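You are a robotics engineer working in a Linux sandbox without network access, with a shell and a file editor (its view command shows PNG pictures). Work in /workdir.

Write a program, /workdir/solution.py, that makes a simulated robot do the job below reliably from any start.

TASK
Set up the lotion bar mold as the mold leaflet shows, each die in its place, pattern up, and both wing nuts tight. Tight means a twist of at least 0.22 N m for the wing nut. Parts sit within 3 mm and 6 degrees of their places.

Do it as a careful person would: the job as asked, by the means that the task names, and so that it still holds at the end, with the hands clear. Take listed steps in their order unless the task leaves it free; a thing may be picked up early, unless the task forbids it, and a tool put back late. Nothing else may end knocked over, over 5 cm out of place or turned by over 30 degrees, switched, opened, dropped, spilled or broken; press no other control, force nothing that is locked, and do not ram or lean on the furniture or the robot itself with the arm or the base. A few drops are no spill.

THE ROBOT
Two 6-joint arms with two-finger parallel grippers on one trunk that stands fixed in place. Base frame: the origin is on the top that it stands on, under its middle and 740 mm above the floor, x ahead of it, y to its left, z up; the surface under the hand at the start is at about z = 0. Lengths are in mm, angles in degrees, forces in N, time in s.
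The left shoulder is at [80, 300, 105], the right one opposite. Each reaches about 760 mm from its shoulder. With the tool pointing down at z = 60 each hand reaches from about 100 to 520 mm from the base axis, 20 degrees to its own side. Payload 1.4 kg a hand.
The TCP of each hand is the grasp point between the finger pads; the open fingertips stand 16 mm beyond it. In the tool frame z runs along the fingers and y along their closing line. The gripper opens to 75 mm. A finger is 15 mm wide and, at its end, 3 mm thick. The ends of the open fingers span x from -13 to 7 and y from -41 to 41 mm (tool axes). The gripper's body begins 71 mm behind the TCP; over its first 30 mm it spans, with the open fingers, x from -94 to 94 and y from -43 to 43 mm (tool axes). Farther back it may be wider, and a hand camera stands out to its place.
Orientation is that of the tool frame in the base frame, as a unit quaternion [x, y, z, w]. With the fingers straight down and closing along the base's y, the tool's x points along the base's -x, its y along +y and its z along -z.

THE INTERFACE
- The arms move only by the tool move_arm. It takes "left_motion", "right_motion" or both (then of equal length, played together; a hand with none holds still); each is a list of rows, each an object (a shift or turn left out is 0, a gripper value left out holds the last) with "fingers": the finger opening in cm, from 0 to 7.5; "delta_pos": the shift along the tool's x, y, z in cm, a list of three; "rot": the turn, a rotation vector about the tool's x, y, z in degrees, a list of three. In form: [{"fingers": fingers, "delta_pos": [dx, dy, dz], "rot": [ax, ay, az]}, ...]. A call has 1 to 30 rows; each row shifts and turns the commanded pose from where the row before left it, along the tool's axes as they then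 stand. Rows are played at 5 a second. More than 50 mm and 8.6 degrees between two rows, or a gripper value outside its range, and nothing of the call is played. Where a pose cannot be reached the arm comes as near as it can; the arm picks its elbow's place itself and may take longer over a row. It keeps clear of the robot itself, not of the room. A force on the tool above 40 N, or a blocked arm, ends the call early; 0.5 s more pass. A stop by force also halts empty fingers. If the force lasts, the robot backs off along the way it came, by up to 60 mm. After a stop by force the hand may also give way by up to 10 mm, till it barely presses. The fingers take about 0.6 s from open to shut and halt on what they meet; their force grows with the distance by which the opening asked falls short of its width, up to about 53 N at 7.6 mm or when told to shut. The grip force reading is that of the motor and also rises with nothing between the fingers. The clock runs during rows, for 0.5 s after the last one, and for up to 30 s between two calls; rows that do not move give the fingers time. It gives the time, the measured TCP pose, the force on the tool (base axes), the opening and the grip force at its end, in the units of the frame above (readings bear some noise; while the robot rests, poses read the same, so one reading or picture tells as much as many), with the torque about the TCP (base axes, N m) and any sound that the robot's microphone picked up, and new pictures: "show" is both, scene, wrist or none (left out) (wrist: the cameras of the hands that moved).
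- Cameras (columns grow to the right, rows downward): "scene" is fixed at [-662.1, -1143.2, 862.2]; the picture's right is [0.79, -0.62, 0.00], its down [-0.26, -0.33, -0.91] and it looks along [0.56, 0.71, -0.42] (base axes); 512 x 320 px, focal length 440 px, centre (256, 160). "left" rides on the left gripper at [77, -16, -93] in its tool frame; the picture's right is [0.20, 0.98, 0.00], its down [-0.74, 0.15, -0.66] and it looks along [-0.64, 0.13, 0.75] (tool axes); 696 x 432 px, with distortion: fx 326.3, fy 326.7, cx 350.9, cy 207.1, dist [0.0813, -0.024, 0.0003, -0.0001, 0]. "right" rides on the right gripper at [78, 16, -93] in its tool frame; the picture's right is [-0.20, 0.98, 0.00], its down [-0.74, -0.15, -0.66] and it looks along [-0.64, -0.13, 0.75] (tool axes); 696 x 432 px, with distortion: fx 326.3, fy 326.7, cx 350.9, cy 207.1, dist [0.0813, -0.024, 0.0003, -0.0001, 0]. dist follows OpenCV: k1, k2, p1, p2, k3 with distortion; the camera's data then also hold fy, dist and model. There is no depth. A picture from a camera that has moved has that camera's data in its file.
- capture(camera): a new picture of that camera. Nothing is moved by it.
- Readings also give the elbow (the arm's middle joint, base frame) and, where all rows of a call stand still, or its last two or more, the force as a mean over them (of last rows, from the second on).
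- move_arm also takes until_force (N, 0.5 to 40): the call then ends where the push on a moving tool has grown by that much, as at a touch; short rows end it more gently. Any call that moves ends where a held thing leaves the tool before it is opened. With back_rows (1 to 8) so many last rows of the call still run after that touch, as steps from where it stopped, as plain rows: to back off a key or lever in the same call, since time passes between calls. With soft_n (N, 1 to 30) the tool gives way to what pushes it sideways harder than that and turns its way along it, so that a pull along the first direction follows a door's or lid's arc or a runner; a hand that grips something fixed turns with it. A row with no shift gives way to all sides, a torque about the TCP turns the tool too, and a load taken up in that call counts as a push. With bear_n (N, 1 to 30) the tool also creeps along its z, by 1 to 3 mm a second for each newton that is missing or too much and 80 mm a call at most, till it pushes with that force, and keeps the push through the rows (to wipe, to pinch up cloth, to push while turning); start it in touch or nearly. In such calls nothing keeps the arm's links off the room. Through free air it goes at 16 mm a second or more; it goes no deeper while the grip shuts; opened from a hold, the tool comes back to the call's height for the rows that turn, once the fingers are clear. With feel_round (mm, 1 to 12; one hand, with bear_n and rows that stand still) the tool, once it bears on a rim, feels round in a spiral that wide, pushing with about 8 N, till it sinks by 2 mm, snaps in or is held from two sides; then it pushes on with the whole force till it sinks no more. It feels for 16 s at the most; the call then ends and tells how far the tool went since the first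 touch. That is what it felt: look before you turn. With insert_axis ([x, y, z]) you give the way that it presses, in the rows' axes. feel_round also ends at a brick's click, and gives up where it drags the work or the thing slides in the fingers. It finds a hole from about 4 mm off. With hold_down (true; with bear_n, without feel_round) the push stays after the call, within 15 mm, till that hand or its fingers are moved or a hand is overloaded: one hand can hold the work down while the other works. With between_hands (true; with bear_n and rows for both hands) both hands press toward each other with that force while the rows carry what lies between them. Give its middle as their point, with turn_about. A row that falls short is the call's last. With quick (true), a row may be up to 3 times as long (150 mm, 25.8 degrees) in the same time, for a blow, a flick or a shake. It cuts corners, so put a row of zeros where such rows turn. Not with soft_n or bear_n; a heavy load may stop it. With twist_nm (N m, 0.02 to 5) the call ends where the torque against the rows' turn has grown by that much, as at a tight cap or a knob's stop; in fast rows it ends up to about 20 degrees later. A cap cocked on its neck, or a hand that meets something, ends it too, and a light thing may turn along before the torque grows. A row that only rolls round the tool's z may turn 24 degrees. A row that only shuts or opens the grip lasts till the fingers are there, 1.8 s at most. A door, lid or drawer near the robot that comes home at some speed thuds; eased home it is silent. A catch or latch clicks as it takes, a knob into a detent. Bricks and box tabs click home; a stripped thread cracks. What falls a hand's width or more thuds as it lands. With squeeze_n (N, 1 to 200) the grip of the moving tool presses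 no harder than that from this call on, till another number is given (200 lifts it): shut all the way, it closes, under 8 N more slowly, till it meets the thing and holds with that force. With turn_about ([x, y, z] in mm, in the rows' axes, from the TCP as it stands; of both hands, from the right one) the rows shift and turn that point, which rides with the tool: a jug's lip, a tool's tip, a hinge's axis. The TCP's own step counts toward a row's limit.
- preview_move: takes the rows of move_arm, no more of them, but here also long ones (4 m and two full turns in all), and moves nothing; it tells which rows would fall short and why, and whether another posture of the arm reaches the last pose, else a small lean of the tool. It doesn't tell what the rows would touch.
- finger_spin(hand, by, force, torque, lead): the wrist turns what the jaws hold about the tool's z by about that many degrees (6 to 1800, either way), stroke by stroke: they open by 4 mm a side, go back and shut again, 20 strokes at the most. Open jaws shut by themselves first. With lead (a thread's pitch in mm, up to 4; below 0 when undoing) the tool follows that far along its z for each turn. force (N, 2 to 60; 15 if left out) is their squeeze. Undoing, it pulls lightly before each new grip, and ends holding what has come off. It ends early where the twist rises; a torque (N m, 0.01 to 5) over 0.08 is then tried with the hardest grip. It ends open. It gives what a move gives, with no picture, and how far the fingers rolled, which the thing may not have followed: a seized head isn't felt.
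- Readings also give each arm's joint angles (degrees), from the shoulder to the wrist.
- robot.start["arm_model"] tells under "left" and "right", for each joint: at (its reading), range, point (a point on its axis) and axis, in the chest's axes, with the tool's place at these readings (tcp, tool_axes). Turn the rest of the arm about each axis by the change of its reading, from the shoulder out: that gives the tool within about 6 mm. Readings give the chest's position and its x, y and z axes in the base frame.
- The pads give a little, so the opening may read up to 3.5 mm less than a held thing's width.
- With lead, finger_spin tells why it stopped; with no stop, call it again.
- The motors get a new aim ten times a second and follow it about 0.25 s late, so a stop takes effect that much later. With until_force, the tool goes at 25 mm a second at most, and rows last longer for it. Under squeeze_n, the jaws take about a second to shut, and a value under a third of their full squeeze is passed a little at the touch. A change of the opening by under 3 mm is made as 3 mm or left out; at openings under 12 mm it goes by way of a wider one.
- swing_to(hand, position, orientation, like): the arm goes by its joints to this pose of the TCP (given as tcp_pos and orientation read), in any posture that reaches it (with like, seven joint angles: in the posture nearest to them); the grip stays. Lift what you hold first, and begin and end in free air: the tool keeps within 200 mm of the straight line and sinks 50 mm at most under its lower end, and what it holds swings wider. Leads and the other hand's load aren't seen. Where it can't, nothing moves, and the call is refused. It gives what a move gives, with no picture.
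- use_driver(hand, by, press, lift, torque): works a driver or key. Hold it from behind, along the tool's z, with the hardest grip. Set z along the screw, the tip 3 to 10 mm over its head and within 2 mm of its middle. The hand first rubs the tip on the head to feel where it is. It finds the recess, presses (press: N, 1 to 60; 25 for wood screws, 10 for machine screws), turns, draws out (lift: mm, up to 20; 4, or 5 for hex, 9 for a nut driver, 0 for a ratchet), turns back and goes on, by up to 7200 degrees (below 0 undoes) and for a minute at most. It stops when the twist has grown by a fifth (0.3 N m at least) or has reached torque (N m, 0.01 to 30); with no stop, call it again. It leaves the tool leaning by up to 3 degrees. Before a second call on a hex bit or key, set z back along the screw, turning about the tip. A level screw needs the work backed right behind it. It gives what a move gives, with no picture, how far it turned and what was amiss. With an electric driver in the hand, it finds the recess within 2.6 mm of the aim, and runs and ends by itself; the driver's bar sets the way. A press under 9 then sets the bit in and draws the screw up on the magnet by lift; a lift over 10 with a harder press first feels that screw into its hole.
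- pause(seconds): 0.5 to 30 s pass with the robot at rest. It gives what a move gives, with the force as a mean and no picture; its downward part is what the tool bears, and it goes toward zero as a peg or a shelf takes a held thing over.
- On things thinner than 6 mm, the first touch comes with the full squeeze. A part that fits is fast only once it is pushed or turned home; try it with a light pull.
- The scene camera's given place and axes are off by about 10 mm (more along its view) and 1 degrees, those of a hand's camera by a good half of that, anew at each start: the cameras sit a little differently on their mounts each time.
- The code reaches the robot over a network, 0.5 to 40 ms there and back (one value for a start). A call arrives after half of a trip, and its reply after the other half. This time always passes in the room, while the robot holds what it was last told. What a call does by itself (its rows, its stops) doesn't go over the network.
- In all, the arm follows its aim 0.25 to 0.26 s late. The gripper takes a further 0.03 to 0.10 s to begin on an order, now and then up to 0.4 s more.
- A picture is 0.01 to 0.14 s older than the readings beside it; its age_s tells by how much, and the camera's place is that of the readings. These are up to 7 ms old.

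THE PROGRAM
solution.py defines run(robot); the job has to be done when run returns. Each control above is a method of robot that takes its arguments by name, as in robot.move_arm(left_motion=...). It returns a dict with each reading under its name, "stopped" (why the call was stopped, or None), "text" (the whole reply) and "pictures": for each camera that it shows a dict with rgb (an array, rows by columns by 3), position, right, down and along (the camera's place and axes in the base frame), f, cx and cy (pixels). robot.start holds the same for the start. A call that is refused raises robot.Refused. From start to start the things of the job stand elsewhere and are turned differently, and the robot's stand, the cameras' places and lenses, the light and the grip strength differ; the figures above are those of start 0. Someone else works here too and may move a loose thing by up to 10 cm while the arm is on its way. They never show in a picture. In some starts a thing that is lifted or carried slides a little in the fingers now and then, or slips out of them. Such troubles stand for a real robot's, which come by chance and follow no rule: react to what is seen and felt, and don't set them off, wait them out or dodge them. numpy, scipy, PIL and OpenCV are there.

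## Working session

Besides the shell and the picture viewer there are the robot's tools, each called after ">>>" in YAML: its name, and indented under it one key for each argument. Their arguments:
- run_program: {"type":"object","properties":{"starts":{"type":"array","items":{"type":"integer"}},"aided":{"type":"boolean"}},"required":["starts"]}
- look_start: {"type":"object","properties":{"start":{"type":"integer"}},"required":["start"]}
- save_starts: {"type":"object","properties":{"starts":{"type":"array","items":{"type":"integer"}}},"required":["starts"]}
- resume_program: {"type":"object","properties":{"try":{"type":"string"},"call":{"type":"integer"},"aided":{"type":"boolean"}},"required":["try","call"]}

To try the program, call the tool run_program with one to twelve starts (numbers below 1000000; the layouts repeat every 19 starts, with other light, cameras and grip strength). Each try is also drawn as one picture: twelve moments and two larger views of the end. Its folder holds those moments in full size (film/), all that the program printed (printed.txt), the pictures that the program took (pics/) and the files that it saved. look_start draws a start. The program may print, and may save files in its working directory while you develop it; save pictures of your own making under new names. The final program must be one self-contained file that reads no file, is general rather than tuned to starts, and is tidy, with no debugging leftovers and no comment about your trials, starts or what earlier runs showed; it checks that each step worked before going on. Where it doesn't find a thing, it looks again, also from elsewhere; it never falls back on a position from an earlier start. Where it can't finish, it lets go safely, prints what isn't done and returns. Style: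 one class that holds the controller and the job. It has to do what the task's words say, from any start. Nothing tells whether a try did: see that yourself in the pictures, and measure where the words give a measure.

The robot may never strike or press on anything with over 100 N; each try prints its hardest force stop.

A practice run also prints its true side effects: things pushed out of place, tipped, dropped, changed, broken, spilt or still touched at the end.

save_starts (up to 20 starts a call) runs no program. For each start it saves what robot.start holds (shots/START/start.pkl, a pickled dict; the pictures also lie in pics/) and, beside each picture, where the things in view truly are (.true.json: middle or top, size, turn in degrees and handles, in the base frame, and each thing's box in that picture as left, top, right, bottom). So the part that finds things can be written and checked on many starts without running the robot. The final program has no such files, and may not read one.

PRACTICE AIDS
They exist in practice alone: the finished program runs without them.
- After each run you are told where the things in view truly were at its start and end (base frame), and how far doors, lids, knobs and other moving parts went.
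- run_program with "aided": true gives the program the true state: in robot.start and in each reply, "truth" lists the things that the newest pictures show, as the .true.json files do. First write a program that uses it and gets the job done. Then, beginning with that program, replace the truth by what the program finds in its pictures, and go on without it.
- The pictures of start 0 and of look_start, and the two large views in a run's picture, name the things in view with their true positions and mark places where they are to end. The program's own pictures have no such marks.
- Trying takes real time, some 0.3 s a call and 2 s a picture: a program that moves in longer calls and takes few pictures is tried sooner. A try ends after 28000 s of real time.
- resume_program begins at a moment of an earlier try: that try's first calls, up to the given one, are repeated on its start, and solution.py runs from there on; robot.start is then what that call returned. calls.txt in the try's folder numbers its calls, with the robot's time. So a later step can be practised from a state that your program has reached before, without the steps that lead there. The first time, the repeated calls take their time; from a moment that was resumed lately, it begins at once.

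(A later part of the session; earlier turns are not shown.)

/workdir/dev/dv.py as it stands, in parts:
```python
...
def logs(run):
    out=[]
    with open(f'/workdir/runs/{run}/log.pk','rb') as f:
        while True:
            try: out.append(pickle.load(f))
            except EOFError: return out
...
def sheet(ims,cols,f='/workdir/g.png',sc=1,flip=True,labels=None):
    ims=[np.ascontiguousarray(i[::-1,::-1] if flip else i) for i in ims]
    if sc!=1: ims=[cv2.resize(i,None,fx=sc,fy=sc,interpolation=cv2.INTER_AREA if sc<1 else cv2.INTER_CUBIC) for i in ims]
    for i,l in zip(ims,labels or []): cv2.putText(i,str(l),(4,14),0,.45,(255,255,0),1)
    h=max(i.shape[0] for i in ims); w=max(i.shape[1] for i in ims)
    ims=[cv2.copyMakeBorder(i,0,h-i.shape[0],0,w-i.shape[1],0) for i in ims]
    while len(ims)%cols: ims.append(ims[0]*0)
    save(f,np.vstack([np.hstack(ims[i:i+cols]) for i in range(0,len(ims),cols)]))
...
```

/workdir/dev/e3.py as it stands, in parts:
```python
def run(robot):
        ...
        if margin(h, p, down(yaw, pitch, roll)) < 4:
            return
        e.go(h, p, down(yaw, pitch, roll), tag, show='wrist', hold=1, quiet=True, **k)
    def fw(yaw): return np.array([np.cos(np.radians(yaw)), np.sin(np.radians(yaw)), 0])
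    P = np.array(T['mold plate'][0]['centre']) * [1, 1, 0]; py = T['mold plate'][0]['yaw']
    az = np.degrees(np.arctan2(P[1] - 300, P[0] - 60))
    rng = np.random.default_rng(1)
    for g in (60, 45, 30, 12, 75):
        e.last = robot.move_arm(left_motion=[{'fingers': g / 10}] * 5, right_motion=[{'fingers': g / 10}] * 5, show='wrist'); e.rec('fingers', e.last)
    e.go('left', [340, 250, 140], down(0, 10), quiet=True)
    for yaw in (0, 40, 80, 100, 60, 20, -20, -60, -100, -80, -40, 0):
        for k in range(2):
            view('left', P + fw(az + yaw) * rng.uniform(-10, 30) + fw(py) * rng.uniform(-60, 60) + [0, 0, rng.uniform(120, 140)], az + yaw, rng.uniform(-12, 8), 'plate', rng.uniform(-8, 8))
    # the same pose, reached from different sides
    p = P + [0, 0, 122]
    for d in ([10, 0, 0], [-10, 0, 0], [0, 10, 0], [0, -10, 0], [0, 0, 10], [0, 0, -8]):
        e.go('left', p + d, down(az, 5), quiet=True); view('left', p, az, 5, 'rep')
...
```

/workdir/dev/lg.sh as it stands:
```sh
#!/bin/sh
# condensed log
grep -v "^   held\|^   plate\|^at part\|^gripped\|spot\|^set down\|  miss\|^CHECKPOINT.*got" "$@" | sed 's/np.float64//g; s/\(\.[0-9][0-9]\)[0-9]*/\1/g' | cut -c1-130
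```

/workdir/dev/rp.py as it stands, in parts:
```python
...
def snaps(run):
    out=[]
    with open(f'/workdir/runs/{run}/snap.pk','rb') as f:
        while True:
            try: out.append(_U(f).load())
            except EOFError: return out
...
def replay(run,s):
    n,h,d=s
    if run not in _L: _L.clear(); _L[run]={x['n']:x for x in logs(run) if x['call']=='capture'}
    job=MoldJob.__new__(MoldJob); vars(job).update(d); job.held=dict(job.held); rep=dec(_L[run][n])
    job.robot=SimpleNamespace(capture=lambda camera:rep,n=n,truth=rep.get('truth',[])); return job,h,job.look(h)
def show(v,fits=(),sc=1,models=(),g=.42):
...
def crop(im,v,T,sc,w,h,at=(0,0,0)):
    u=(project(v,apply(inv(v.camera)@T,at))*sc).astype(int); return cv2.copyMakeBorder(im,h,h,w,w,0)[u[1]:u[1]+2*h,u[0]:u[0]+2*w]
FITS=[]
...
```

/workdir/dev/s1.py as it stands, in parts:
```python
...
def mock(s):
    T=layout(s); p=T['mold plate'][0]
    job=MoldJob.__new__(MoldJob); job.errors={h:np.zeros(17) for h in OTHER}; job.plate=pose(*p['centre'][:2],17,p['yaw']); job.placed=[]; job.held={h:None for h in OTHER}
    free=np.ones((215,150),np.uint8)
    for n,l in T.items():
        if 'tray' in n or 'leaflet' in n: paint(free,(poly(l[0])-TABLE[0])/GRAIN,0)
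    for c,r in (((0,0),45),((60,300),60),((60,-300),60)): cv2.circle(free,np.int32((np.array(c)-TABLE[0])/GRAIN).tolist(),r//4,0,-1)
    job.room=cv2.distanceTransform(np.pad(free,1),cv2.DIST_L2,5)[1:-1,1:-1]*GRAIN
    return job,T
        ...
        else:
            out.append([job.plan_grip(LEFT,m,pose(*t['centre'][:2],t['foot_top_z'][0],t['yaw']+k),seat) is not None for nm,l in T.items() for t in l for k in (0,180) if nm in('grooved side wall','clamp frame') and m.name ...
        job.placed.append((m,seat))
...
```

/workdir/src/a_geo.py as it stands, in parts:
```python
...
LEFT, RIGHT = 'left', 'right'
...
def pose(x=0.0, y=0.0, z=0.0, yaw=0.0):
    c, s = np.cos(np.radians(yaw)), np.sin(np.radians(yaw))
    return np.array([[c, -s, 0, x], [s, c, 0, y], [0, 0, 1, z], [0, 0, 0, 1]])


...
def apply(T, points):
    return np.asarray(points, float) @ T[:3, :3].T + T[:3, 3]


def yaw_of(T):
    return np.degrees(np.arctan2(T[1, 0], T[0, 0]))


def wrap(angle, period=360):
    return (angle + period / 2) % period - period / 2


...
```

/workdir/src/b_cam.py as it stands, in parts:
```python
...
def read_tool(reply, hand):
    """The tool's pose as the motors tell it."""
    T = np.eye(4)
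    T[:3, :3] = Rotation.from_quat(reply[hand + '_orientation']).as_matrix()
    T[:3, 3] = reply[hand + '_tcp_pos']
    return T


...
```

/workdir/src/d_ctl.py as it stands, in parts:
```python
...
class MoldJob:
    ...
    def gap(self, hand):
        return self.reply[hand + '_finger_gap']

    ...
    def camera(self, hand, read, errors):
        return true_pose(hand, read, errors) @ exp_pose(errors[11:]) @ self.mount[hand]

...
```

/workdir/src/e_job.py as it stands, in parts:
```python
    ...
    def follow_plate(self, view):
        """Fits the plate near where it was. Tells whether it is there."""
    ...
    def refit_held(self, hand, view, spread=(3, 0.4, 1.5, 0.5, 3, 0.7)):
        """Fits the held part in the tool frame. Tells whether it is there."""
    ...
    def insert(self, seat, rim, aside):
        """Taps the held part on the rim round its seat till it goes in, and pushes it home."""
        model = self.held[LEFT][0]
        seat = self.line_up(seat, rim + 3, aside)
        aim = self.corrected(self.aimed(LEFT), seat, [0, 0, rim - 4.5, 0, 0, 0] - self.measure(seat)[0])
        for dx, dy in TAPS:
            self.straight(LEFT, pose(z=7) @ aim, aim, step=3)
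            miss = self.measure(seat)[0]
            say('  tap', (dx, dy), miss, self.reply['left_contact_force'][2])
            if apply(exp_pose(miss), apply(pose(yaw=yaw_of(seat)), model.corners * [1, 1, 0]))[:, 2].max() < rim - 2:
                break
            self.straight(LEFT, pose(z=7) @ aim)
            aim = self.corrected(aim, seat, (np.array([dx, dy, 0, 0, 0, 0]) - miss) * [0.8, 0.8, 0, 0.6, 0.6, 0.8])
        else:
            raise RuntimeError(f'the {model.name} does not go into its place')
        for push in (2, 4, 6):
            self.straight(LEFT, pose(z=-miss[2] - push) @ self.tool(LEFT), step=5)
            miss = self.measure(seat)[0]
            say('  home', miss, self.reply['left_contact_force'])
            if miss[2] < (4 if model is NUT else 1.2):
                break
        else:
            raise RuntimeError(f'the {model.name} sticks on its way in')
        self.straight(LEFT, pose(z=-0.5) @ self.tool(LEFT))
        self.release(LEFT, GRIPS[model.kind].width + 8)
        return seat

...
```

```bash
cd /workdir; dev/lg.sh runs/032_start21/dev.txt | cut -c1-150 | head -70
```

```text
   trio yellow pink green 19.30 [(0.81), (0.86), (0.77)] [3.02 2.99 2.68] [3.   3.02 2.95]
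ORDER ('yellow', 'pink', 'green')
CHECKPOINT 63 at0 t 102.5
===== yellow die
dragged n 69 pos [277.52 216.21  34.94] lag [-24.27  -1.47   2.06   0.85  -5.9   -0.53] F [-1.7 -7.4  2.3] M [ 0.19 -0.43 -0.05] g
dragged n 70 pos [268.74 233.15  34.52] lag [-6.19  4.64  2.48  0.13 -7.31  0.11] F [ 6.9 -5.2 -0.2] M [-0.22 -0.03 -0.04] gap 7.6
planned [340.28 157.79  17.  ] 136.07 66.97
found [350.09 153.44  16.52] 136.53 71.34
dragged n 81 pos [366.62  23.11  36.73] lag [-26.53   8.98   0.27  -2.22  -6.77   0.49] F [11.1 -1.6  7.2] M [-0.26  0.38  0.03] g
dragged n 82 pos [345.07  21.46  35.06] lag [-10.97  -6.03   1.94  -0.84  -9.42   0.84] F [11.1 -5.4  6.2] M [-0.17  0.4  -0.1 ] g
planned [302.12 136.2   17.  ] 110.39 48.47
found [303.99 136.32  16.6 ] 112.16 50.02
planned [303.99 136.32  16.6 ] 112.16 50.02
found [302.77 135.82  16.3 ] 111.91 49.98
planned [302.77 135.82  16.3 ] 111.91 49.98
found [303.12 135.96  16.41] 111.88 49.89
planned [303.12 135.96  16.41] 111.88 49.89
found [302.75 135.81  16.43] 111.86 49.94
planned [302.75 135.81  16.43] 111.86 49.94
found [303.19 135.35  16.3 ] 111.91 50.01
dragged n 118 pos [414.45 241.9   34.64] lag [ 4.26 -6.35  2.36  0.69  1.2  -0.87] F [-6.3  0.1 -2.5] M [ 0.23 -0.17 -0.03] gap 7.
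dragged n 119 pos [427.57 240.36  34.92] lag [-5.38  2.68  2.08  0.32 -0.04 -0.23] F [-4.7 -0.8 -6.4] M [ 0.23 -0.02 -0.04] gap 7.
planned [384.83 139.23  17.  ] 70.22 19.53
found [391.6  131.67  16.93] 69.13 22.80
dragged n 130 pos [344.63  30.79  37.11] lag [-29.03  14.42  -0.11  -3.49  -7.15   0.78] F [12.2 -2.   8.7] M [-0.43  0.7   0.  ] 
dragged n 131 pos [332.2   35.9   38.58] lag [-18.6    5.94  -1.58  -5.29 -11.19   2.12] F [11.4 -4.9 10.5] M [-0.1   0.45 -0.12] 
planned [375.48 143.24  17.  ] 58.55 14.91
found [384.68 131.28  16.73] 66.22 20.35
TROUBLE 136 the plate cannot be brought within reach
dragged n 144 pos [336.43  33.63  35.18] lag [-24.3    6.92   1.82  -1.92  -5.55   0.32] F [ 9.4 -4.2  4.9] M [-0.2   0.61  0.06] 
dragged n 145 pos [314.61  46.45  33.86] lag [-2.62 -6.14  3.14 -0.14 -6.17  0.99] F [ 6.5 -7.5  2.1] M [ 0.08  0.38 -0.1 ] gap 7.
planned [376.23 145.47  17.  ] 58.49 14.78
found [376.56 145.27  17.19] 59.84 14.93
dragged n 156 pos [425.53 235.55  35.09] lag [-16.27  -5.39   1.91   0.81  -3.9   -0.21] F [-1.3 -6.1  3.2] M [ 0.37 -0.28 -0.1 ] 
dragged n 157 pos [420.54 243.6   34.69] lag [-8.35 -0.18  2.31  0.86 -5.61 -0.75] F [ 6.1 -7.5  2.1] M [ 0.39 -0.19  0.02] gap 7.
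planned [366.75 147.49  17.  ] 65.11 11.02
found [370.64 143.08  16.81] 61.68 13.20
dragged n 168 pos [419.25 240.65  34.45] lag [-16.36   0.93   2.55  -0.32  -3.96   1.17] F [ 7.4 -0.7  3.6] M [-0.42  0.39 -0.09] 
dragged n 169 pos [405.09 244.54  34.6 ] lag [-1.81 -1.04  2.4  -0.26 -4.69  0.37] F [ 8.  -0.7 -2.9] M [-0.3   0.05 -0.01] gap 7.
planned [360.76 144.99  17.  ] 66.94 9.34
found [360.01 144.6   16.88] 66.60 9.14
dragged n 180 pos [291.63  36.51  37.47] lag [-19.66  18.74  -0.47  -4.56  -4.39   1.82] F [8.4 1.2 6. ] M [-0.21  0.62 -0.06] gap
dragged n 181 pos [274.4   38.98  38.85] lag [-10.26   4.1   -1.85  -5.74  -6.61   2.5 ] F [13.1 -2.8 12.2] M [-0.14  0.72 -0.18] 
planned [330.23 136.21  17.  ] 54.54 0.39
found [345.67 124.6   16.45] 54.11 8.08
   footprint 44 0.0
HALT 233 left stopped in row 3 (left hand): the held thing left the tool; the commanded pose is now the measured one []
TROUBLE 233 the yellow die has slipped out of the left hand
TROUBLE 296 no yellow die is to be found
TROUBLE 358 no yellow die is to be found
```

```bash
cd /workdir && cat runs/032_start22/dev.txt | sed 's/np.float64//g; s/\(\.[0-9][0-9]\)[0-9]*/\1/g' | cut -c1-170 | head -90
```

```text
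   trio yellow pink green 18.24 [(0.82), (0.84), (0.74)] [2.72 2.81 2.7 ] [2.98 2.98 2.8 ]
ORDER ('yellow', 'pink', 'green')
CHECKPOINT 63 at0 t 101.4
===== yellow die
   plate 1.0 0.41 [ 0.41 -1.29  0.3  -0.   -0.12  0.09]
dragged n 69 pos [411.15 237.34  35.9 ] lag [-34.42  -3.15   1.1    0.28  -8.31  -0.3 ] F [ 9.7 -4.2  1.1] M [ 0.37 -0.17  0.05] gap 8.0 54.9 
dragged n 70 pos [360.97 256.86  35.57] lag [18.74  5.43  1.43 -0.64 -3.96 -0.1 ] F [4.6 3.1 0. ] M [-0.62 -0.08  0.13] gap 7.8 54.9 
planned [304.42 166.01  17.  ] 47.90 7.36
   plate 0.99 0.79 [ 1.09  7.81 -0.19 -0.03 -0.06  3.01]
found [299.36 172.05  16.81] 50.91 4.95
   spot yellow die 1.0 0.54 [ 218.83 -243.27    2.68] [ 218.1  -243.45    4.18] 91.0
   spot yellow die 0.97 1.0 [ 217.91 -244.47    5.33] [ 217.93 -244.46    5.32] 90.5
at part n 87 pos [ 218.19 -244.8    23.5 ] lag [ 0.34 -0.26  0.5   0.24 -0.13  0.05] F [-1.8  0.1 -0.6] M [-0.03  0.02 -0.05] gap 56.0 0.0 
gripped n 88 pos [ 217.89 -244.9    23.4 ] lag [ 0.44  0.04  0.6   0.25 -0.13  0.13] F [-1.6 -0.7  0.6] M [ 0.    0.   -0.02] gap 33.8 54.7 
   held 1.0 0.65 [-0.85 -0.12  4.08 -0.08 -3.98  0.1 ] 33.8
   held 0.99 0.64 [-0.05 -0.05  0.41  0.1  -0.34  0.02] 33.6
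   footprint 31 0.00
HALT 96 right stopped in row 2 (right hand): the arm was blocked (hand on something outside); the commanded pose is now the measured one []
HALT 98 right stopped in row 2 (right hand): the force on the tool passed its limit at 49 N (the readings are from after the stop); the commanded pose is now the measured
HALT 99 right stopped in row 2 (right hand): the arm was blocked (hand on something outside); the commanded pose is now the measured one []
set down n 100 pos [201.74 -15.9   41.45] lag [  9.77   4.46 -17.22  -2.57   1.35  -0.54] F [ 1.9 -4.2 20.8] M [ 2.16 -0.38 -0.16] gap 33.6 55.3 
   spot yellow die 0.82 1.0 [215.78  -9.1   -1.23] [215.75  -9.04  -1.1 ] 59.1
at part n 113 pos [214.88  -8.28  19.04] lag [ 0.21 -1.13 -0.04 -0.04  0.05  0.18] F [ 1.7 -1.7 -0.3] M [ 0.02 -0.03 -0.05] gap 56.0 0.1 
gripped n 114 pos [215.58  -9.56  19.83] lag [-0.54  0.13 -0.83 -0.03  0.04  0.03] F [-0.1  1.  -0.3] M [ 0.   -0.02  0.03] gap 33.8 55.1 
   held 0.93 0.54 [-0.21  0.28  1.44  0.09  0.12  0.01] 33.8
   held 0.78 0.53 [ 0.26  0.   -0.5   0.16 -0.76  0.14] 33.8
   plate 1.0 0.36 [ 2.1  -1.79 -0.14  0.14  0.07 -0.1 ]
  miss [-4.19  1.8  25.99  0.15  0.78 -0.1 ] True
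   held 0.86 0.53 [-0.63  0.38  1.11 -0.13  0.14  0.17] 33.8
   plate 1.0 0.38 [ 0.66 -0.58  0.37  0.08 -0.04  0.16]
  miss [-1.89 -0.76  4.71 -0.19  0.21 -0.23] True
   held 0.85 0.54 [-0.19  0.19  0.36 -0.1  -0.17 -0.08] 33.8
   plate 1.0 0.38 [ 0.1   0.35 -0.18  0.03  0.01 -0.12]
   held 0.83 0.54 [-0.08  0.04  0.1  -0.1  -0.05 -0.03] 33.8
   plate 1.0 0.38 [ 0.39  0.04 -0.57  0.02  0.08  0.06]
  tap (0, 0) [ 0.77  0.05  2.83 -0.1  -0.01 -0.02] 6.0
   held 0.84 0.54 [ 0.03 -0.03 -0.05 -0.09  0.03 -0.07] 33.8
   plate 1.0 0.39 [-0.42  0.08 -0.14  0.01 -0.03 -0.06]
  tap (0, 0) [ 1.    0.39  2.89 -0.17 -0.04  0.04] 8.3
   held 0.83 0.54 [ 0.01 -0.05 -0.02 -0.1  -0.04  0.  ] 33.8
   plate 1.0 0.38 [-0.57 -0.46  0.2  -0.02  0.02 -0.12]
  tap ((0.6), (0.0)) [ 0.75 -0.37  2.89 -0.29 -0.04  0.13] 7.4
   held 0.85 0.54 [-0.    0.01  0.02 -0.09 -0.05 -0.01] 33.8
   plate 1.0 0.38 [0.84 0.3  0.08 0.01 0.01 0.14]
  tap ((-0.51), (0.46)) [ 0.52 -0.03  2.92  0.11  0.04  0.09] 4.3
   held 0.85 0.54 [ 0.03 -0.03 -0.05 -0.08 -0.02 -0.04] 33.8
   plate 1.0 0.38 [-0.6  -0.04 -0.16  0.03 -0.04 -0.06]
  tap ((0.06), (-0.78)) [0.25 0.67 2.97 0.06 0.08 0.23] 7.2
   held 0.87 0.54 [-0.03  0.01  0.07 -0.12 -0.04 -0.08] 33.8
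   plate 1.0 0.38 [ 0.21 -0.09  0.22 -0.02 -0.01  0.07]
  tap ((0.53), (0.69)) [-0.11 -1.04  2.86 -0.1   0.14  0.28] 5.9
   held 0.87 0.54 [ 0.07 -0.04 -0.12 -0.07  0.05 -0.07] 33.8
   plate 1.0 0.38 [-0.05 -0.02 -0.16  0.    0.02 -0.09]
  tap ((-0.95), (-0.16)) [ 0.46  1.22  3.03 -0.07  0.02  0.11] 4.5
   held 0.89 0.54 [-0.   -0.03 -0.01 -0.06 -0.02 -0.02] 33.8
   plate 1.0 0.38 [-0.35  0.04  0.34 -0.01  0.03 -0.13]
  tap ((0.90), (-0.57)) [-0.09 -0.35  2.95 -0.23  0.02  0.08] 5.9
   held 0.88 0.54 [ 0.03 -0.04 -0.04 -0.06  0.03 -0.02] 33.8
   plate 0.99 0.39 [-0.2   0.05 -0.04  0.   -0.07  0.07]
  tap ((-0.30), (1.12)) [ 0.14 -0.55  3.08 -0.27  0.05  0.04] 6.0
   held 0.88 0.54 [ 0.01  0.02 -0.02 -0.05  0.03 -0.07] 33.8
   plate 0.99 0.39 [-0.16 -0.04 -0.12 -0.01  0.02 -0.05]
  tap ((-0.57), (-1.11)) [-0.08  0.96  3.16 -0.08 -0.29  0.13] 4.6
   held 0.88 0.54 [ 0.   -0.05 -0.02 -0.06  0.02 -0.03] 33.8
   plate 1.0 0.38 [ 0.7   0.06  0.05 -0.    0.01  0.14]
  tap ((1.26), (0.46)) [-0.42 -0.56  3.12 -0.15 -0.33  0.14] 0.7
   held 0.86 0.55 [-0.02  0.04  0.03 -0.03 -0.03 -0.01] 33.8
   plate 1.0 0.38 [0.51 0.11 0.12 0.   0.06 0.09]
  tap ((-1.33), (0.54)) [ 0.22  0.15  3.12  0.1   0.19 -0.1 ] 2.1
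   held 0.86 0.55 [ 0.    0.01  0.   -0.03  0.   -0.03] 33.8
   plate 0.99 0.39 [-0.6  -0.02 -0.    0.    0.01 -0.12]
  tap ((0.65), (-1.38)) [ 0.42  1.16  3.1   0.1   0.18 -0.07] 0.2
   held 0.84 0.55 [ 0.03 -0.05 -0.05 -0.05  0.03 -0.03] 33.8
   plate 1.0 0.38 [-0.38 -0.18 -0.02 -0.01 -0.06 -0.08]
  tap ((0.48), (1.55)) [-0.36 -0.55  2.98 -0.12 -0.09 -0.08] 2.4
   held 0.88 0.55 [ 0.03  0.01 -0.03 -0.03  0.05 -0.06] 33.8
   plate 1.0 0.39 [ 1.05  0.3  -0.06  0.02  0.04  0.19]
  tap ((-1.48), (-0.86)) [ 0.52  1.42  3.54 -0.14 -0.15  0.05] 0.9
   held 0.83 0.55 [-0.09  0.04  0.15 -0.05 -0.14  0.01] 33.8
   plate 1.0 0.38 [-1.4  -0.19  0.11 -0.02 -0.04 -0.19]
  tap ((1.77), (-0.38)) [ 0.03 -1.45  3.06 -0.15  0.05  0.03] 1.3
   held 0.87 0.55 [ 0.04 -0.05 -0.1  -0.03  0.06  0.01] 33.8
   plate 1.0 0.38 [ 0.64 -0.12 -0.16  0.02  0.06  0.08]
  tap ((-1.09), (1.55)) [ 0.49 -0.22  3.17 -0.24 -0.08  0.03] 0.9
   held 0.86 0.55 [ 0.09 -0.03 -0.11 -0.04  0.09 -0.04] 33.8
   plate 1.0 0.39 [ 0.47  0.23  0.05  0.02 -0.06  0.11]
  tap ((-0.25), (-1.98)) [-0.04  0.68  3.84  0.03  0.04 -0.04] 0.3
TROUBLE 178 the yellow die does not go into its place
   held 0.96 0.56 [ 0.22 -0.33 -0.42 -0.06  0.45 -0.28] 33.8
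   footprint 50 0.0
```

```bash
cd /workdir && dev/lg.sh runs/032_start23/dev.txt | grep -v "footprint\|trio" | cut -c1-130 | awk '/^  tap/{n++; if(n>3 && n%5) next} !/^  tap/{n=0} {print}' | head -60; echo; dev/lg.sh runs/032_start19/dev.txt | grep -v "footprint\|trio\|^CHECK\|dragged" | cut -c1-130 | awk '/^  tap/{n++; if(n>3 && n%5) next} !/^  tap/{n=0} {print}' | head -90
```

```text
ORDER ('yellow', 'pink', 'green')
CHECKPOINT 63 at0 t 102.0
===== yellow die
dragged n 69 pos [413.31 250.76  35.81] lag [-25.03  -5.8    1.19   0.81  -6.2   -0.7 ] F [ 8.  -6.9  3.8] M [ 0.55 -0.05 -0.05] g
dragged n 70 pos [388.2  267.62  34.7 ] lag [ 2.35  7.04  2.3  -0.14 -5.42 -0.4 ] F [ 8.  -0.9  0. ] M [-0.13  0.11  0.04] gap 7.8
planned [320.6  174.52  17.  ] -128.75 7.03
found [324.84 181.58  16.41] -128.13 8.04
  tap (0, 0) [-0.38  0.06  1.79  0.17  0.31 -0.02] 0.5
  home [-0.34  0.1  -0.87  0.1   0.39  0.04] [-0.8, 0.4, 1.1]
  seated 1.0 1.0 [ 0.57  0.33 -0.95 -0.21 -0.21 -0.26]
CHECKPOINT 136 at1 t 194.6
===== pink die
  tap (0, 0) [-0.4  -0.2   0.02  0.12  0.28 -0.13] 0.1
  home [ 0.21 -0.12 -0.96  0.05  0.29 -0.04] [-0.1, -0.1, 0.3]
  seated 0.96 1.0 [ 0.12  0.18 -1.15  0.06  0.19 -0.38]
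CHECKPOINT 192 at2 t 264.1
===== green die
  tap (0, 0) [ 0.18 -0.9   3.99  0.15  0.75 -0.35] 7.8
  tap (0, 0) [0.12 0.35 0.7  0.08 0.23 0.12] 1.2
  home [ 0.24  0.35 -0.53  0.02  0.29  0.22] [0.3, 1.0, 0.8]
  seated 0.78 1.0 [ 0.65 -0.01 -0.51 -0.1  -0.44 -0.18]
CHECKPOINT 252 at3 t 331.8
===== wall
  tap (0, 0) [ 0.58  0.1   3.69 -0.24 -0.17 -0.08] 5.0
  home [ 4.08  0.17  1.83 -0.   -1.53  0.03] [3.2, 1.0, 11.5]
  home [ 4.26  0.2   1.64  0.31 -1.71  0.01] [4.0, 3.9, 17.4]
  home [ 4.35  0.21  1.59  0.72 -1.81  0.02] [2.6, 1.5, 19.9]
TROUBLE 286 the wall sticks on its way in
HALT 291 left None [('left hand out of reach, approached as far as the arm can', "row 4 (row 4: the arm would meet the robot's bod
HALT 292 left None [('left hand out of reach, approached as far as the arm can', "row 1 (row 1: the arm would meet the robot's bod
HALT 293 left None [('left hand out of reach, approached as far as the arm can', "row 1 (row 1: the arm would meet the robot's bod
HALT 294 left None [('left hand out of reach, approached as far as the arm can', "row 1 (row 1: the arm would meet the robot's bod
HALT 295 left None [('left hand out of reach, approached as far as the arm can', "row 1 (row 1: the arm would meet the robot's bod
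  tap (0, 0) [-0.41 -0.89  4.84  0.29  0.71  0.4 ] 11.4
  tap (0, 0) [ 1.13  0.12  3.4  -0.17 -0.27  0.08] 7.3
  home [ 1.36  0.05  3.4  -0.15 -0.4   0.12] [-0.6, 1.4, 5.4]
  home [ 1.41 -0.03  3.   -0.21 -0.6   0.09] [3.8, 0.6, 9.8]
  home [ 1.57 -0.03  2.5  -0.27 -0.9   0.04] [3.4, 1.7, 16.6]
TROUBLE 333 the wall sticks on its way in
HALT 338 left stopped in row 5 (left hand): the force on the tool passed its limit at 48 N (the readings are from after the stop);
HALT 339 left None [('left hand out of reach, approached as far as the arm can', "row 2 (row 2: the arm would meet the robot's bod
HALT 340 left None [('left hand out of reach, approached as far as the arm can', "row 1 (row 1: the arm would meet the robot's bod
HALT 341 left None [('left hand out of reach, approached as far as the arm can', "row 1 (row 1: the arm would meet the robot's bod
HALT 342 left None [('left hand out of reach, approached as far as the arm can', "row 1 (row 1: the arm would meet the robot's bod
TROUBLE 407 no wall is to be found
TROUBLE 469 no wall is to be found

ORDER ('yellow', 'pink', 'green')
===== yellow die
planned [311.3  135.96  17.  ] 30.47 20.39
found [314.09 145.78  16.76] 25.39 27.34
planned [299.3  223.65  17.  ] 60.53 5.77
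found [306.56 217.33  16.9 ] 58.24 7.21
HALT 108 right stopped in row 2 (right hand): the arm was blocked (hand on something outside); the commanded pose is now the measu
HALT 110 right stopped in row 1 (right hand): the arm was blocked (hand on something outside); the commanded pose is now the measu
  tap (0, 0) [ 0.14 -0.07  0.27 -0.04 -0.57  0.12] 1.7
  home [-0.03 -0.3  -0.5  -0.09 -0.76  0.16] [-0.1, 1.0, 4.3]
  seated 0.98 1.0 [ 0.59 -0.35  0.24 -0.15 -0.7   0.23]
===== pink die
HALT 168 right stopped in row 1 (right hand): the arm was blocked (hand on something outside); the commanded pose is now the measu
  tap (0, 0) [ 0.22 -0.05 -0.87 -0.21 -0.04  0.09] 0.1
  home [-0.9  -0.42 -0.46 -0.07  0.    0.65] [2.6, -0.8, 0.1]
  seated 0.93 1.0 [-1.59 -0.67  1.32  0.88  1.76  0.72]
===== green die
HALT 227 right stopped in row 2 (right hand): the arm was blocked (hand on something outside); the commanded pose is now the measu
HALT 229 right stopped in row 1 (right hand): the arm was blocked (hand on something outside); the commanded pose is now the measu
HALT 232 right None [('right hand out of reach, approached as far as the arm can', "row 1 (row 1: the arm can't take that pose fro
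  tap (0, 0) [-0.34  0.04  0.1  -0.08  0.07  0.3 ] 1.2
  home [-0.61 -0.06 -0.46 -0.03 -0.31  0.26] [2.0, 0.6, 0.4]
  seated 1.0 1.0 [ 0.55 -0.01 -0.68 -0.51 -0.73 -0.31]
===== wall
  tap (0, 0) [ 1.34 -1.29  7.93 -0.59 -1.29 -0.65] 23.2
  tap (0, 0) [ 1.24 -1.77  8.19 -0.34 -0.98 -0.4 ] 21.6
  tap ((0.6), (0.0)) [ 0.95 -1.94  8.19 -0.4  -0.71 -0.42] 22.4
  tap ((0.06), (-0.78)) [ 1.07 -1.53  7.65 -0.86 -1.28 -0.23] 21.4
  home [-2.85  0.01  0.22  0.24  1.8  -0.22] [-2.2, 2.7, 1.9]
  seated 0.9 0.96 [-1.09  0.05 -0.95  0.65  0.07  0.23]
===== wall
  tap (0, 0) [-0.26 -0.14  3.84 -0.12  0.23 -0.14] 6.8
  tap (0, 0) [-0.28 -0.2   4.3  -0.39 -0.07 -0.18] 7.1
  tap ((0.6), (0.0)) [-0.63 -0.23  3.82 -0.19  0.24 -0.1 ] 4.2
  tap ((0.06), (-0.78)) [-0.8   0.03  4.23  0.06 -0.02  0.21] 7.9
  home [ 1.03 -0.16 -0.69  0.55 -0.75 -0.18] [0.7, 4.1, 5.8]
  seated 0.59 0.87 [ 0.13  0.11 -0.38 -0.03 -0.04  0.08]
===== divider
  tap (0, 0) [ 0.59 -0.47 36.28 -0.24 -0.12 -0.07] 0.4
  home [ 0.08 -1.79  0.04 -0.2  -0.66 -0.02] [0.4, 0.1, 4.1]
  seated 0.79 1.0 [-0.1  -0.62 -0.49  0.49  0.15 -0.47]
===== divider
  tap (0, 0) [ 0.25 -0.3  37.24 -0.58  0.38 -0.19] 0.5
  home [-0.01 -1.66  0.28 -0.79  0.1   0.35] [0.6, 0.1, 0.8]
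  seated 0.83 1.0 [-0.11  0.5  -0.78 -0.22  0.4   0.14]
===== divider
  tap (0, 0) [-0.21 -0.14 36.57  0.23 -0.04  0.19] 0.7
  home [-0.68 -0.25  0.05  0.47 -0.55  0.37] [0.3, 1.3, 0.9]
  seated 0.75 1.0 [-0.65  0.02 -0.22  0.14 -0.57 -0.17]
===== divider
  tap (0, 0) [-0.26  0.6  36.76  0.07  0.21 -0.14] 1.2
  home [-1.12 -0.42  0.01 -0.18 -0.12  0.25] [1.3, 0.0, 1.4]
  seated 0.85 1.0 [-0.31  0.67 -2.27 -0.29  0.06  0.6 ]
===== frame
  tap (0, 0) [-0.2   0.5  23.37  0.37  0.15 -0.14] -0.6
  home [-1.13 -1.41  7.38  0.92 -0.03 -0.03] [4.5, 1.3, 23.0]
  home [-0.94 -1.77  7.07  1.41  0.08 -0.07] [6.0, 0.4, 27.8]
  home [-3.83 -2.73  2.22  2.89  0.3  -0.06] [6.0, -0.8, 31.4]
TROUBLE 646 the frame sticks on its way in
  tap (0, 0) [-0.21 -0.16 24.01  0.06  0.08 -0.38] 0.1
  home [-0.98 -0.61  4.76 -1.21  1.35  0.67] [4.0, 0.1, 8.6]
  home [-0.94 -0.34  3.39  0.34  2.19  0.56] [5.0, 1.2, 13.7]
  home [-0.9  -0.32  3.31  0.53  2.24  0.53] [5.3, 1.1, 19.6]
TROUBLE 727 the frame sticks on its way in
  tap (0, 0) [-0.15 -0.07 23.89 -0.    0.11 -0.22] -1.4
  home [-1.04 -0.54  3.88 -1.44  1.86  0.6 ] [5.5, -0.2, 11.4]
  home [-0.75 -0.41  3.32  0.56  2.3   0.46] [2.7, -2.5, 18.7]
  home [-1.01 -0.55  3.19  0.86  2.25  0.42] [2.5, -0.5, 23.1]
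TROUBLE 826 the frame sticks on its way in
HALT 833 left None [('left hand out of reach, approached as far as the arm can', "row 1 (row 1: the arm would meet the robot's bod
HALT 834 left None [('left hand out of reach, approached as far as the arm can', "row 1 (row 1: the arm would meet the robot's bod
HALT 835 left None [('left hand out of reach, approached as far as the arm can', "row 1 (row 1: the arm would meet the robot's bod
TROUBLE 948 the frame cannot be picked up
```

```bash
cd /workdir/dev && cat > tr.py <<'E'
# truth trace: tr.py run name n0 n1
from rp import *
run,name,a,b=sys.argv[1],sys.argv[2],int(sys.argv[3]),int(sys.argv[4]); last=None;P=None
for d in logs(run):
    for t in d.get('truth',[]):
        if t['name']=='mold plate': P=pose(*t['centre'][:2],17,t['yaw']); pt=t['tilt']
    if a<=d['n']<=b and d['call']!='capture':
        h='right' if 'right_motion' in d['kw'] else 'left'
        ts=[(apply(inv(P),t['centre']).round(1).tolist(),wrap(t['yaw']-yaw_of(P)).round(),t['tilt'],t['foot_top_z']) for t in d.get('truth',[]) if name in t['name'] and norm(np.subtract(t['centre'],d[h+'_tcp_pos']))<float(sys.argv[5] if len(sys.argv)>5 else 130)]
        print(d['n'],h[0],d[h+'_tcp_pos'],'F',d[h+'_contact_force'],'g',d[h+'_finger_gap'],'P',P[:2,3],round(yaw_of(P)),str(ts).replace('np.float64',''),(d['stopped'] or '')[-60:] and 'STOP')
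E
python3 tr.py 032_start22 honey 93 101; python3 tr.py 032_start19 honey 106 112
python3 - <<'E'
from rp import *
for run,ns in (('032_start22',(96,98,100)),('032_start19',(108,110,168,227,229))):
  for d in logs(run):
    if d['n'] in ns:
        T=read_tool(d,'right'); p=[t for t in d['truth'] if t['name']=='mold plate']
        if p: P=pose(*p[0]['centre'][:2],17,p[0]['yaw']); print(d['n'],'studs in tool',apply(inv(T)@P,[[-110,0,68],[110,0,68]]).round().tolist(),d['right_ft_torque'],d['right_contact_force'],d['right_joint angles'], d['left_tcp_pos'])
E
```

```text
93 r [204.1, -8.1, 77.7] F [0.3, 2.3, 0.9] g 33.6 P [290. 169.] 51 [([-189.5, -50.5, 43.0], (-168.0), 0, [53.0, 67.0])] 
95 r [202.0, -6.2, 39.7] F [0.9, -5.5, 24.0] g 33.6 P [290. 169.] 51 [([-189.3, -49.1, 8.0], (-168.0), 1, [18.0, 33.0])] 
96 r [200.2, -7.7, 41.4] F [-0.2, -4.0, 13.9] g 33.6 P [290. 169.] 51 [([-191.3, -48.1, 8.0], (-168.0), 2, [18.0, 33.0])] STOP
97 r [199.3, -9.5, 36.1] F [1.1, -10.4, 28.5] g 33.6 P [290. 169.] 51 [([-192.1, -48.8, 9.0], (-168.0), 2, [18.0, 33.0])] 
98 r [197.5, -9.9, 42.5] F [-2.1, -6.4, 13.8] g 33.6 P [290. 169.] 51 [([-195.6, -47.7, 9.0], (-168.0), 2, [18.0, 34.0])] STOP
99 r [196.0, -11.2, 43.3] F [-1.4, -5.4, 11.7] g 33.6 P [290. 169.] 51 [([-197.0, -47.6, 10.0], (-168.0), 3, [18.0, 35.0])] STOP
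100 r [196.0, -10.8, 41.7] F [1.9, -4.2, 20.8] g 33.6 P [290. 169.] 51 [([-197.0, -47.6, 9.0], (-168.0), 3, [18.0, 35.0])] 
101 r [196.3, -11.0, 44.4] F [-0.1, 0.2, 0.1] g 55.6 P [290. 169.] 51 [([-195.4, -46.3, -10.0], (-172.0), 0, [0.0, 14.0])] 
107 r [209.5, 42.5, 37.1] F [-0.5, -4.8, 21.2] g 33.8 P [294. 221.] 58 [([-200.0, -36.6, 8.0], (-172.0), 1, [17.0, 32.0])] 
108 r [208.4, 42.1, 38.2] F [0.6, -3.3, 12.4] g 33.8 P [294. 221.] 58 [([-199.7, -35.2, 8.0], (-172.0), 1, [17.0, 32.0])] STOP
109 r [207.9, 40.8, 32.2] F [-1.4, -8.9, 25.5] g 33.8 P [294. 221.] 58 [([-199.7, -35.2, 8.0], (-172.0), 1, [17.0, 32.0])] 
110 r [207.9, 41.8, 38.2] F [-0.1, -3.9, 12.8] g 33.8 P [294. 221.] 58 [([-201.1, -34.9, 8.0], (-172.0), 1, [17.0, 32.0])] STOP
111 r [207.6, 40.8, 32.2] F [-0.5, -9.1, 25.9] g 33.8 P [294. 221.] 58 [([-201.1, -34.9, 8.0], (-172.0), 1, [17.0, 32.0])] 
112 r [207.0, 40.1, 30.5] F [-0.1, -8.8, 33.0] g 33.8 P [294. 221.] 58 [([-201.1, -34.9, 7.0], (-172.0), 1, [17.0, 32.0])] 
96 studs in tool [[-89.0, 26.0, -46.0], [-303.0, -22.0, -62.0]] [1.25, -0.17, -0.1] [-0.2, -4.0, 13.9] [62.2, 26.3, 0.0, 92.0, 64.8, 85.2, -1.8] [278.2, 334.0, 150.0]
98 studs in tool [[-91.0, 24.0, -47.0], [-305.0, -23.0, -65.0]] [1.52, -0.3, -0.12] [-2.1, -6.4, 13.8] [62.3, 26.3, 0.0, 92.0, 65.7, 85.1, -1.6] [278.2, 334.1, 150.0]
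100 studs in tool [[-92.0, 24.0, -48.0], [-306.0, -24.0, -69.0]] [2.16, -0.38, -0.16] [1.9, -4.2, 20.8] [62.1, 26.4, 0.0, 92.0, 65.9, 84.3, -2.0] [278.2, 334.0, 150.0]
108 studs in tool [[-90.0, 11.0, -46.0], [-307.0, -23.0, -47.0]] [1.17, -0.27, -0.04] [0.6, -3.3, 12.4] [65.3, 34.0, 0.0, 80.1, 65.7, 86.7, -1.6] [274.1, 341.6, 151.6]
110 studs in tool [[-90.0, 11.0, -46.0], [-308.0, -23.0, -46.0]] [1.17, -0.25, -0.04] [-0.1, -3.9, 12.8] [65.5, 33.9, 0.0, 80.3, 65.6, 87.1, -1.3] [274.1, 341.6, 151.6]
168 studs in tool [[-94.0, 10.0, -53.0], [-311.0, -27.0, -47.0]] [-0.03, 0.03, 0.06] [0.6, -0.2, 1.9] [65.4, 32.3, 0.0, 84.8, 61.0, 86.7, -2.2] [274.0, 341.5, 151.7]
227 studs in tool [[-89.0, 10.0, -45.0], [-306.0, -25.0, -46.0]] [1.19, -0.27, -0.05] [-2.1, -3.4, 12.5] [65.4, 34.2, 0.0, 79.7, 65.8, 87.1, -1.6] [274.3, 340.8, 152.0]
229 studs in tool [[-89.0, 10.0, -46.0], [-306.0, -24.0, -46.0]] [1.22, -0.25, -0.04] [-0.8, -3.1, 13.1] [65.4, 34.2, 0.0, 79.7, 65.9, 87.0, -1.6] [274.3, 340.8, 152.0]
```

View /workdir/runs/032_start22/film.png

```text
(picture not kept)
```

```bash
cd /workdir/dev && python3 tr.py 032_start22 honey 112 140 | cut -c1-150; echo; python3 tr.py 032_start23 wall 272 287 90| cut -c1-170; echo;  python3 tr.py 032_start23 wall 320 334 90| cut -c1-170
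```

```text
112 l [209.8, -0.3, 20.5] F [0.8, 0.8, 0.4] g 56.0 P [290. 169.] 51 [([-195.4, -46.3, -10.0], (-172.0), 0, [0.0, 14.0])] 
113 l [208.6, 1.5, 20.2] F [1.7, -1.7, -0.3] g 56.0 P [290. 169.] 51 [([-195.4, -46.3, -10.0], (-172.0), 0, [0.0, 14.0])] 
114 l [209.3, 0.2, 21.0] F [-0.1, 1.0, -0.3] g 33.8 P [290. 169.] 51 [([-194.9, -48.5, -10.0], (-172.0), 0, [0.0, 14.0])] 
115 l [210.1, -0.7, 40.4] F [-0.5, -0.8, -2.2] g 33.8 P [290. 169.] 51 [([-196.5, -49.7, 9.0], (-172.0), 0, [19.0, 33.0])] 
117 l [209.5, 0.8, 118.0] F [0.0, 0.0, -2.1] g 33.8 P [290. 169.] 51 [([-196.3, -48.3, 87.0], (-172.0), 0, [97.0, 111.0])] 
118 l [254.8, 132.9, 118.3] F [1.8, -1.7, 0.4] g 33.8 P [290. 169.] 51 [([-62.6, -0.5, 90.0], (179.0), 0, [100.0, 114.0])] 
119 l [253.5, 136.0, 61.8] F [0.8, -0.8, 0.6] g 33.8 P [290. 169.] 51 [([-59.5, 2.0, 34.0], (179.0), 0, [44.0, 58.0])] 
121 l [257.5, 136.9, 41.6] F [1.8, -1.6, 1.1] g 33.8 P [290. 169.] 51 [([-56.2, -0.5, 14.0], (179.0), 0, [23.0, 38.0])] 
123 l [258.3, 137.8, 43.7] F [-1.0, 0.4, -2.4] g 33.8 P [290. 169.] 51 [([-54.8, -0.6, 15.0], (179.0), 1, [25.0, 40.0])] 
125 l [258.3, 139.9, 39.9] F [-0.7, -2.0, 6.0] g 33.8 P [290. 169.] 51 [([-53.3, 0.6, 12.0], (-180.0), 1, [22.0, 36.0])] 
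127 l [257.8, 140.0, 44.8] F [0.2, -0.4, -1.6] g 33.8 P [290. 169.] 51 [([-53.3, 0.6, 16.0], (-180.0), 1, [26.0, 41.0])] 
128 l [257.8, 139.8, 39.9] F [0.8, -2.9, 8.3] g 33.8 P [290. 169.] 51 [([-53.9, 1.4, 12.0], (-180.0), 1, [22.0, 37.0])] 
130 l [258.5, 139.1, 44.4] F [0.2, 0.5, -0.9] g 33.8 P [290. 169.] 51 [([-54.0, -0.0, 16.0], (-180.0), 1, [26.0, 41.0])] 
131 l [257.7, 138.8, 40.1] F [0.9, -1.8, 7.4] g 33.8 P [290. 169.] 51 [([-54.0, -0.0, 12.0], (-180.0), 1, [22.0, 37.0])] 
133 l [257.7, 139.4, 44.8] F [0.8, 0.4, -1.9] g 33.8 P [290. 169.] 51 [([-53.3, 0.6, 16.0], (-180.0), 1, [26.0, 41.0])] 
134 l [258.1, 139.4, 40.3] F [0.8, -2.0, 4.3] g 33.8 P [290. 169.] 51 [([-54.0, -0.0, 12.0], (-180.0), 1, [22.0, 37.0])] 
136 l [257.8, 138.8, 44.6] F [0.1, 0.6, -1.5] g 33.8 P [290. 169.] 51 [([-54.0, -0.0, 16.0], (-180.0), 1, [26.0, 41.0])] 
137 l [256.9, 139.3, 40.2] F [-1.6, 0.8, 7.2] g 33.8 P [290. 169.] 51 [([-53.9, 1.4, 12.0], (-180.0), 1, [22.0, 37.0])] 
139 l [257.6, 138.6, 44.8] F [0.1, -0.7, -1.3] g 33.8 P [290. 169.] 51 [([-54.7, 0.8, 16.0], (-180.0), 1, [26.0, 41.0])] 
140 l [258.3, 138.2, 40.2] F [0.9, -1.5, 5.9] g 33.8 P [290. 169.] 51 [([-54.8, -0.6, 12.0], (-180.0), 1, [22.0, 37.0])] 

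272 l [269.4, 170.9, 147.7] F [-2.5, 1.5, -2.9] g 10.1 P [316. 185.] -128 [([0.9, -27.2, 109.0], (0.0), 1, [102.0, 150.0])] 
273 l [268.8, 171.2, 87.0] F [0.8, -0.2, 0.3] g 10.1 P [316. 185.] -128 [([0.9, -27.2, 48.0], (0.0), 1, [41.0, 89.0])] 
275 l [269.0, 171.4, 64.8] F [-0.4, -0.3, 0.8] g 10.1 P [316. 185.] -128 [([0.1, -27.8, 26.0], (0.0), 1, [19.0, 67.0])] 
277 l [270.3, 170.7, 64.5] F [1.0, -0.2, -0.1] g 10.1 P [316. 185.] -128 [([-0.3, -25.6, 25.0], (0.0), 1, [18.0, 66.0])] 
279 l [271.1, 167.5, 60.6] F [1.1, 0.8, 5.0] g 10.1 P [316. 185.] -128 [([1.5, -23.0, 22.0], (0.0), 1, [15.0, 63.0])] 
281 l [269.5, 166.1, 59.4] F [3.2, 1.0, 11.5] g 10.1 P [316. 185.] -128 [([4.3, -23.3, 20.0], (0.0), 2, [11.0, 63.0])] 
283 l [269.0, 165.8, 59.1] F [4.0, 3.9, 17.4] g 10.1 P [316. 185.] -128 [([4.3, -23.3, 20.0], (0.0), 2, [11.0, 63.0])] 
285 l [268.6, 166.0, 58.8] F [2.6, 1.5, 19.9] g 10.1 P [316. 185.] -128 [([4.3, -23.3, 20.0], (0.0), 2, [11.0, 63.0])] 
287 l [270.1, 166.1, 148.6] F [-2.6, 2.6, -2.9] g 10.1 P [316. 185.] -128 [([4.3, -23.3, 109.0], (0.0), 2, [99.0, 152.0])] 

321 l [268.4, 170.5, 64.2] F [2.0, -0.9, 1.4] g 10.1 P [316. 185.] -128 [([0.9, -27.2, 24.0], (0.0), 1, [17.0, 66.0])] 
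323 l [270.3, 168.2, 60.8] F [0.8, 0.4, 11.4] g 10.1 P [316. 185.] -128 [([0.5, -25.0, 23.0], (1.0), 0, [16.0, 63.0])] 
325 l [271.0, 167.2, 63.5] F [-3.5, 1.4, -2.1] g 10.1 P [316. 185.] -128 [([1.5, -23.0, 25.0], (1.0), 0, [19.0, 65.0])] 
326 l [270.7, 166.4, 60.6] F [0.8, 1.2, 7.3] g 10.1 P [316. 185.] -128 [([2.1, -23.8, 21.0], (1.0), 1, [14.0, 63.0])] 
328 l [270.2, 166.5, 60.7] F [-0.6, 1.4, 5.4] g 10.1 P [316. 185.] -128 [([2.1, -23.8, 21.0], (1.0), 1, [13.0, 63.0])] 
330 l [270.4, 166.9, 60.2] F [3.8, 0.6, 9.8] g 10.1 P [316. 185.] -128 [([2.1, -23.8, 21.0], (1.0), 1, [12.0, 63.0])] 
332 l [270.0, 166.9, 59.5] F [3.4, 1.7, 16.6] g 10.1 P [316. 185.] -128 [([2.1, -23.8, 20.0], (1.0), 2, [11.0, 63.0])] 
334 l [272.3, 166.1, 155.4] F [-3.0, 1.4, -2.8] g 10.1 P [316. 185.] -128 [([3.0, -21.7, 115.0], (0.0), 2, [106.0, 158.0])] 
```

```bash
cd /workdir/dev && cat > v1.py <<'E'
# v1.py run n... : held fit + plate fit pictures
from rp import *
run=sys.argv[1]; S=snaps(run); ims=[]; sc=float(os.environ.get('SC',2)); W,H=eval(os.environ.get('WH','330,230'))
for n in map(int,sys.argv[2:]):
    s=min(S,key=lambda s:abs(s[0]-n)); job,h,v=replay(run,s); FITS.clear()
    if job.held[h]: job.refit_held(h,v)
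    if h==LEFT: job.follow_plate(v)
    ims.append(crop(show(v,FITS,sc),v,v.camera@inv(job.mount[h]),sc,W,H,eval(os.environ.get('AT','(0,0,15)'))))
sheet(ims,int(os.environ.get('COLS',2)))
E
rm -f ../g.png; SC=3 WH=330,260 python3 v1.py 032_start22 116 129
```

```text
   held 0.93 0.54 [-0.21  0.28  1.44  0.09  0.12  0.01] 33.8
   plate 0.0 0.0 [ 0.   -0.    0.19  0.03  0.06  0.  ]
   held 0.84 0.54 [ 0.03 -0.03 -0.05 -0.09  0.03 -0.07] 33.8
   plate 1.0 0.39 [-0.42  0.08 -0.14  0.01 -0.03 -0.06]
```

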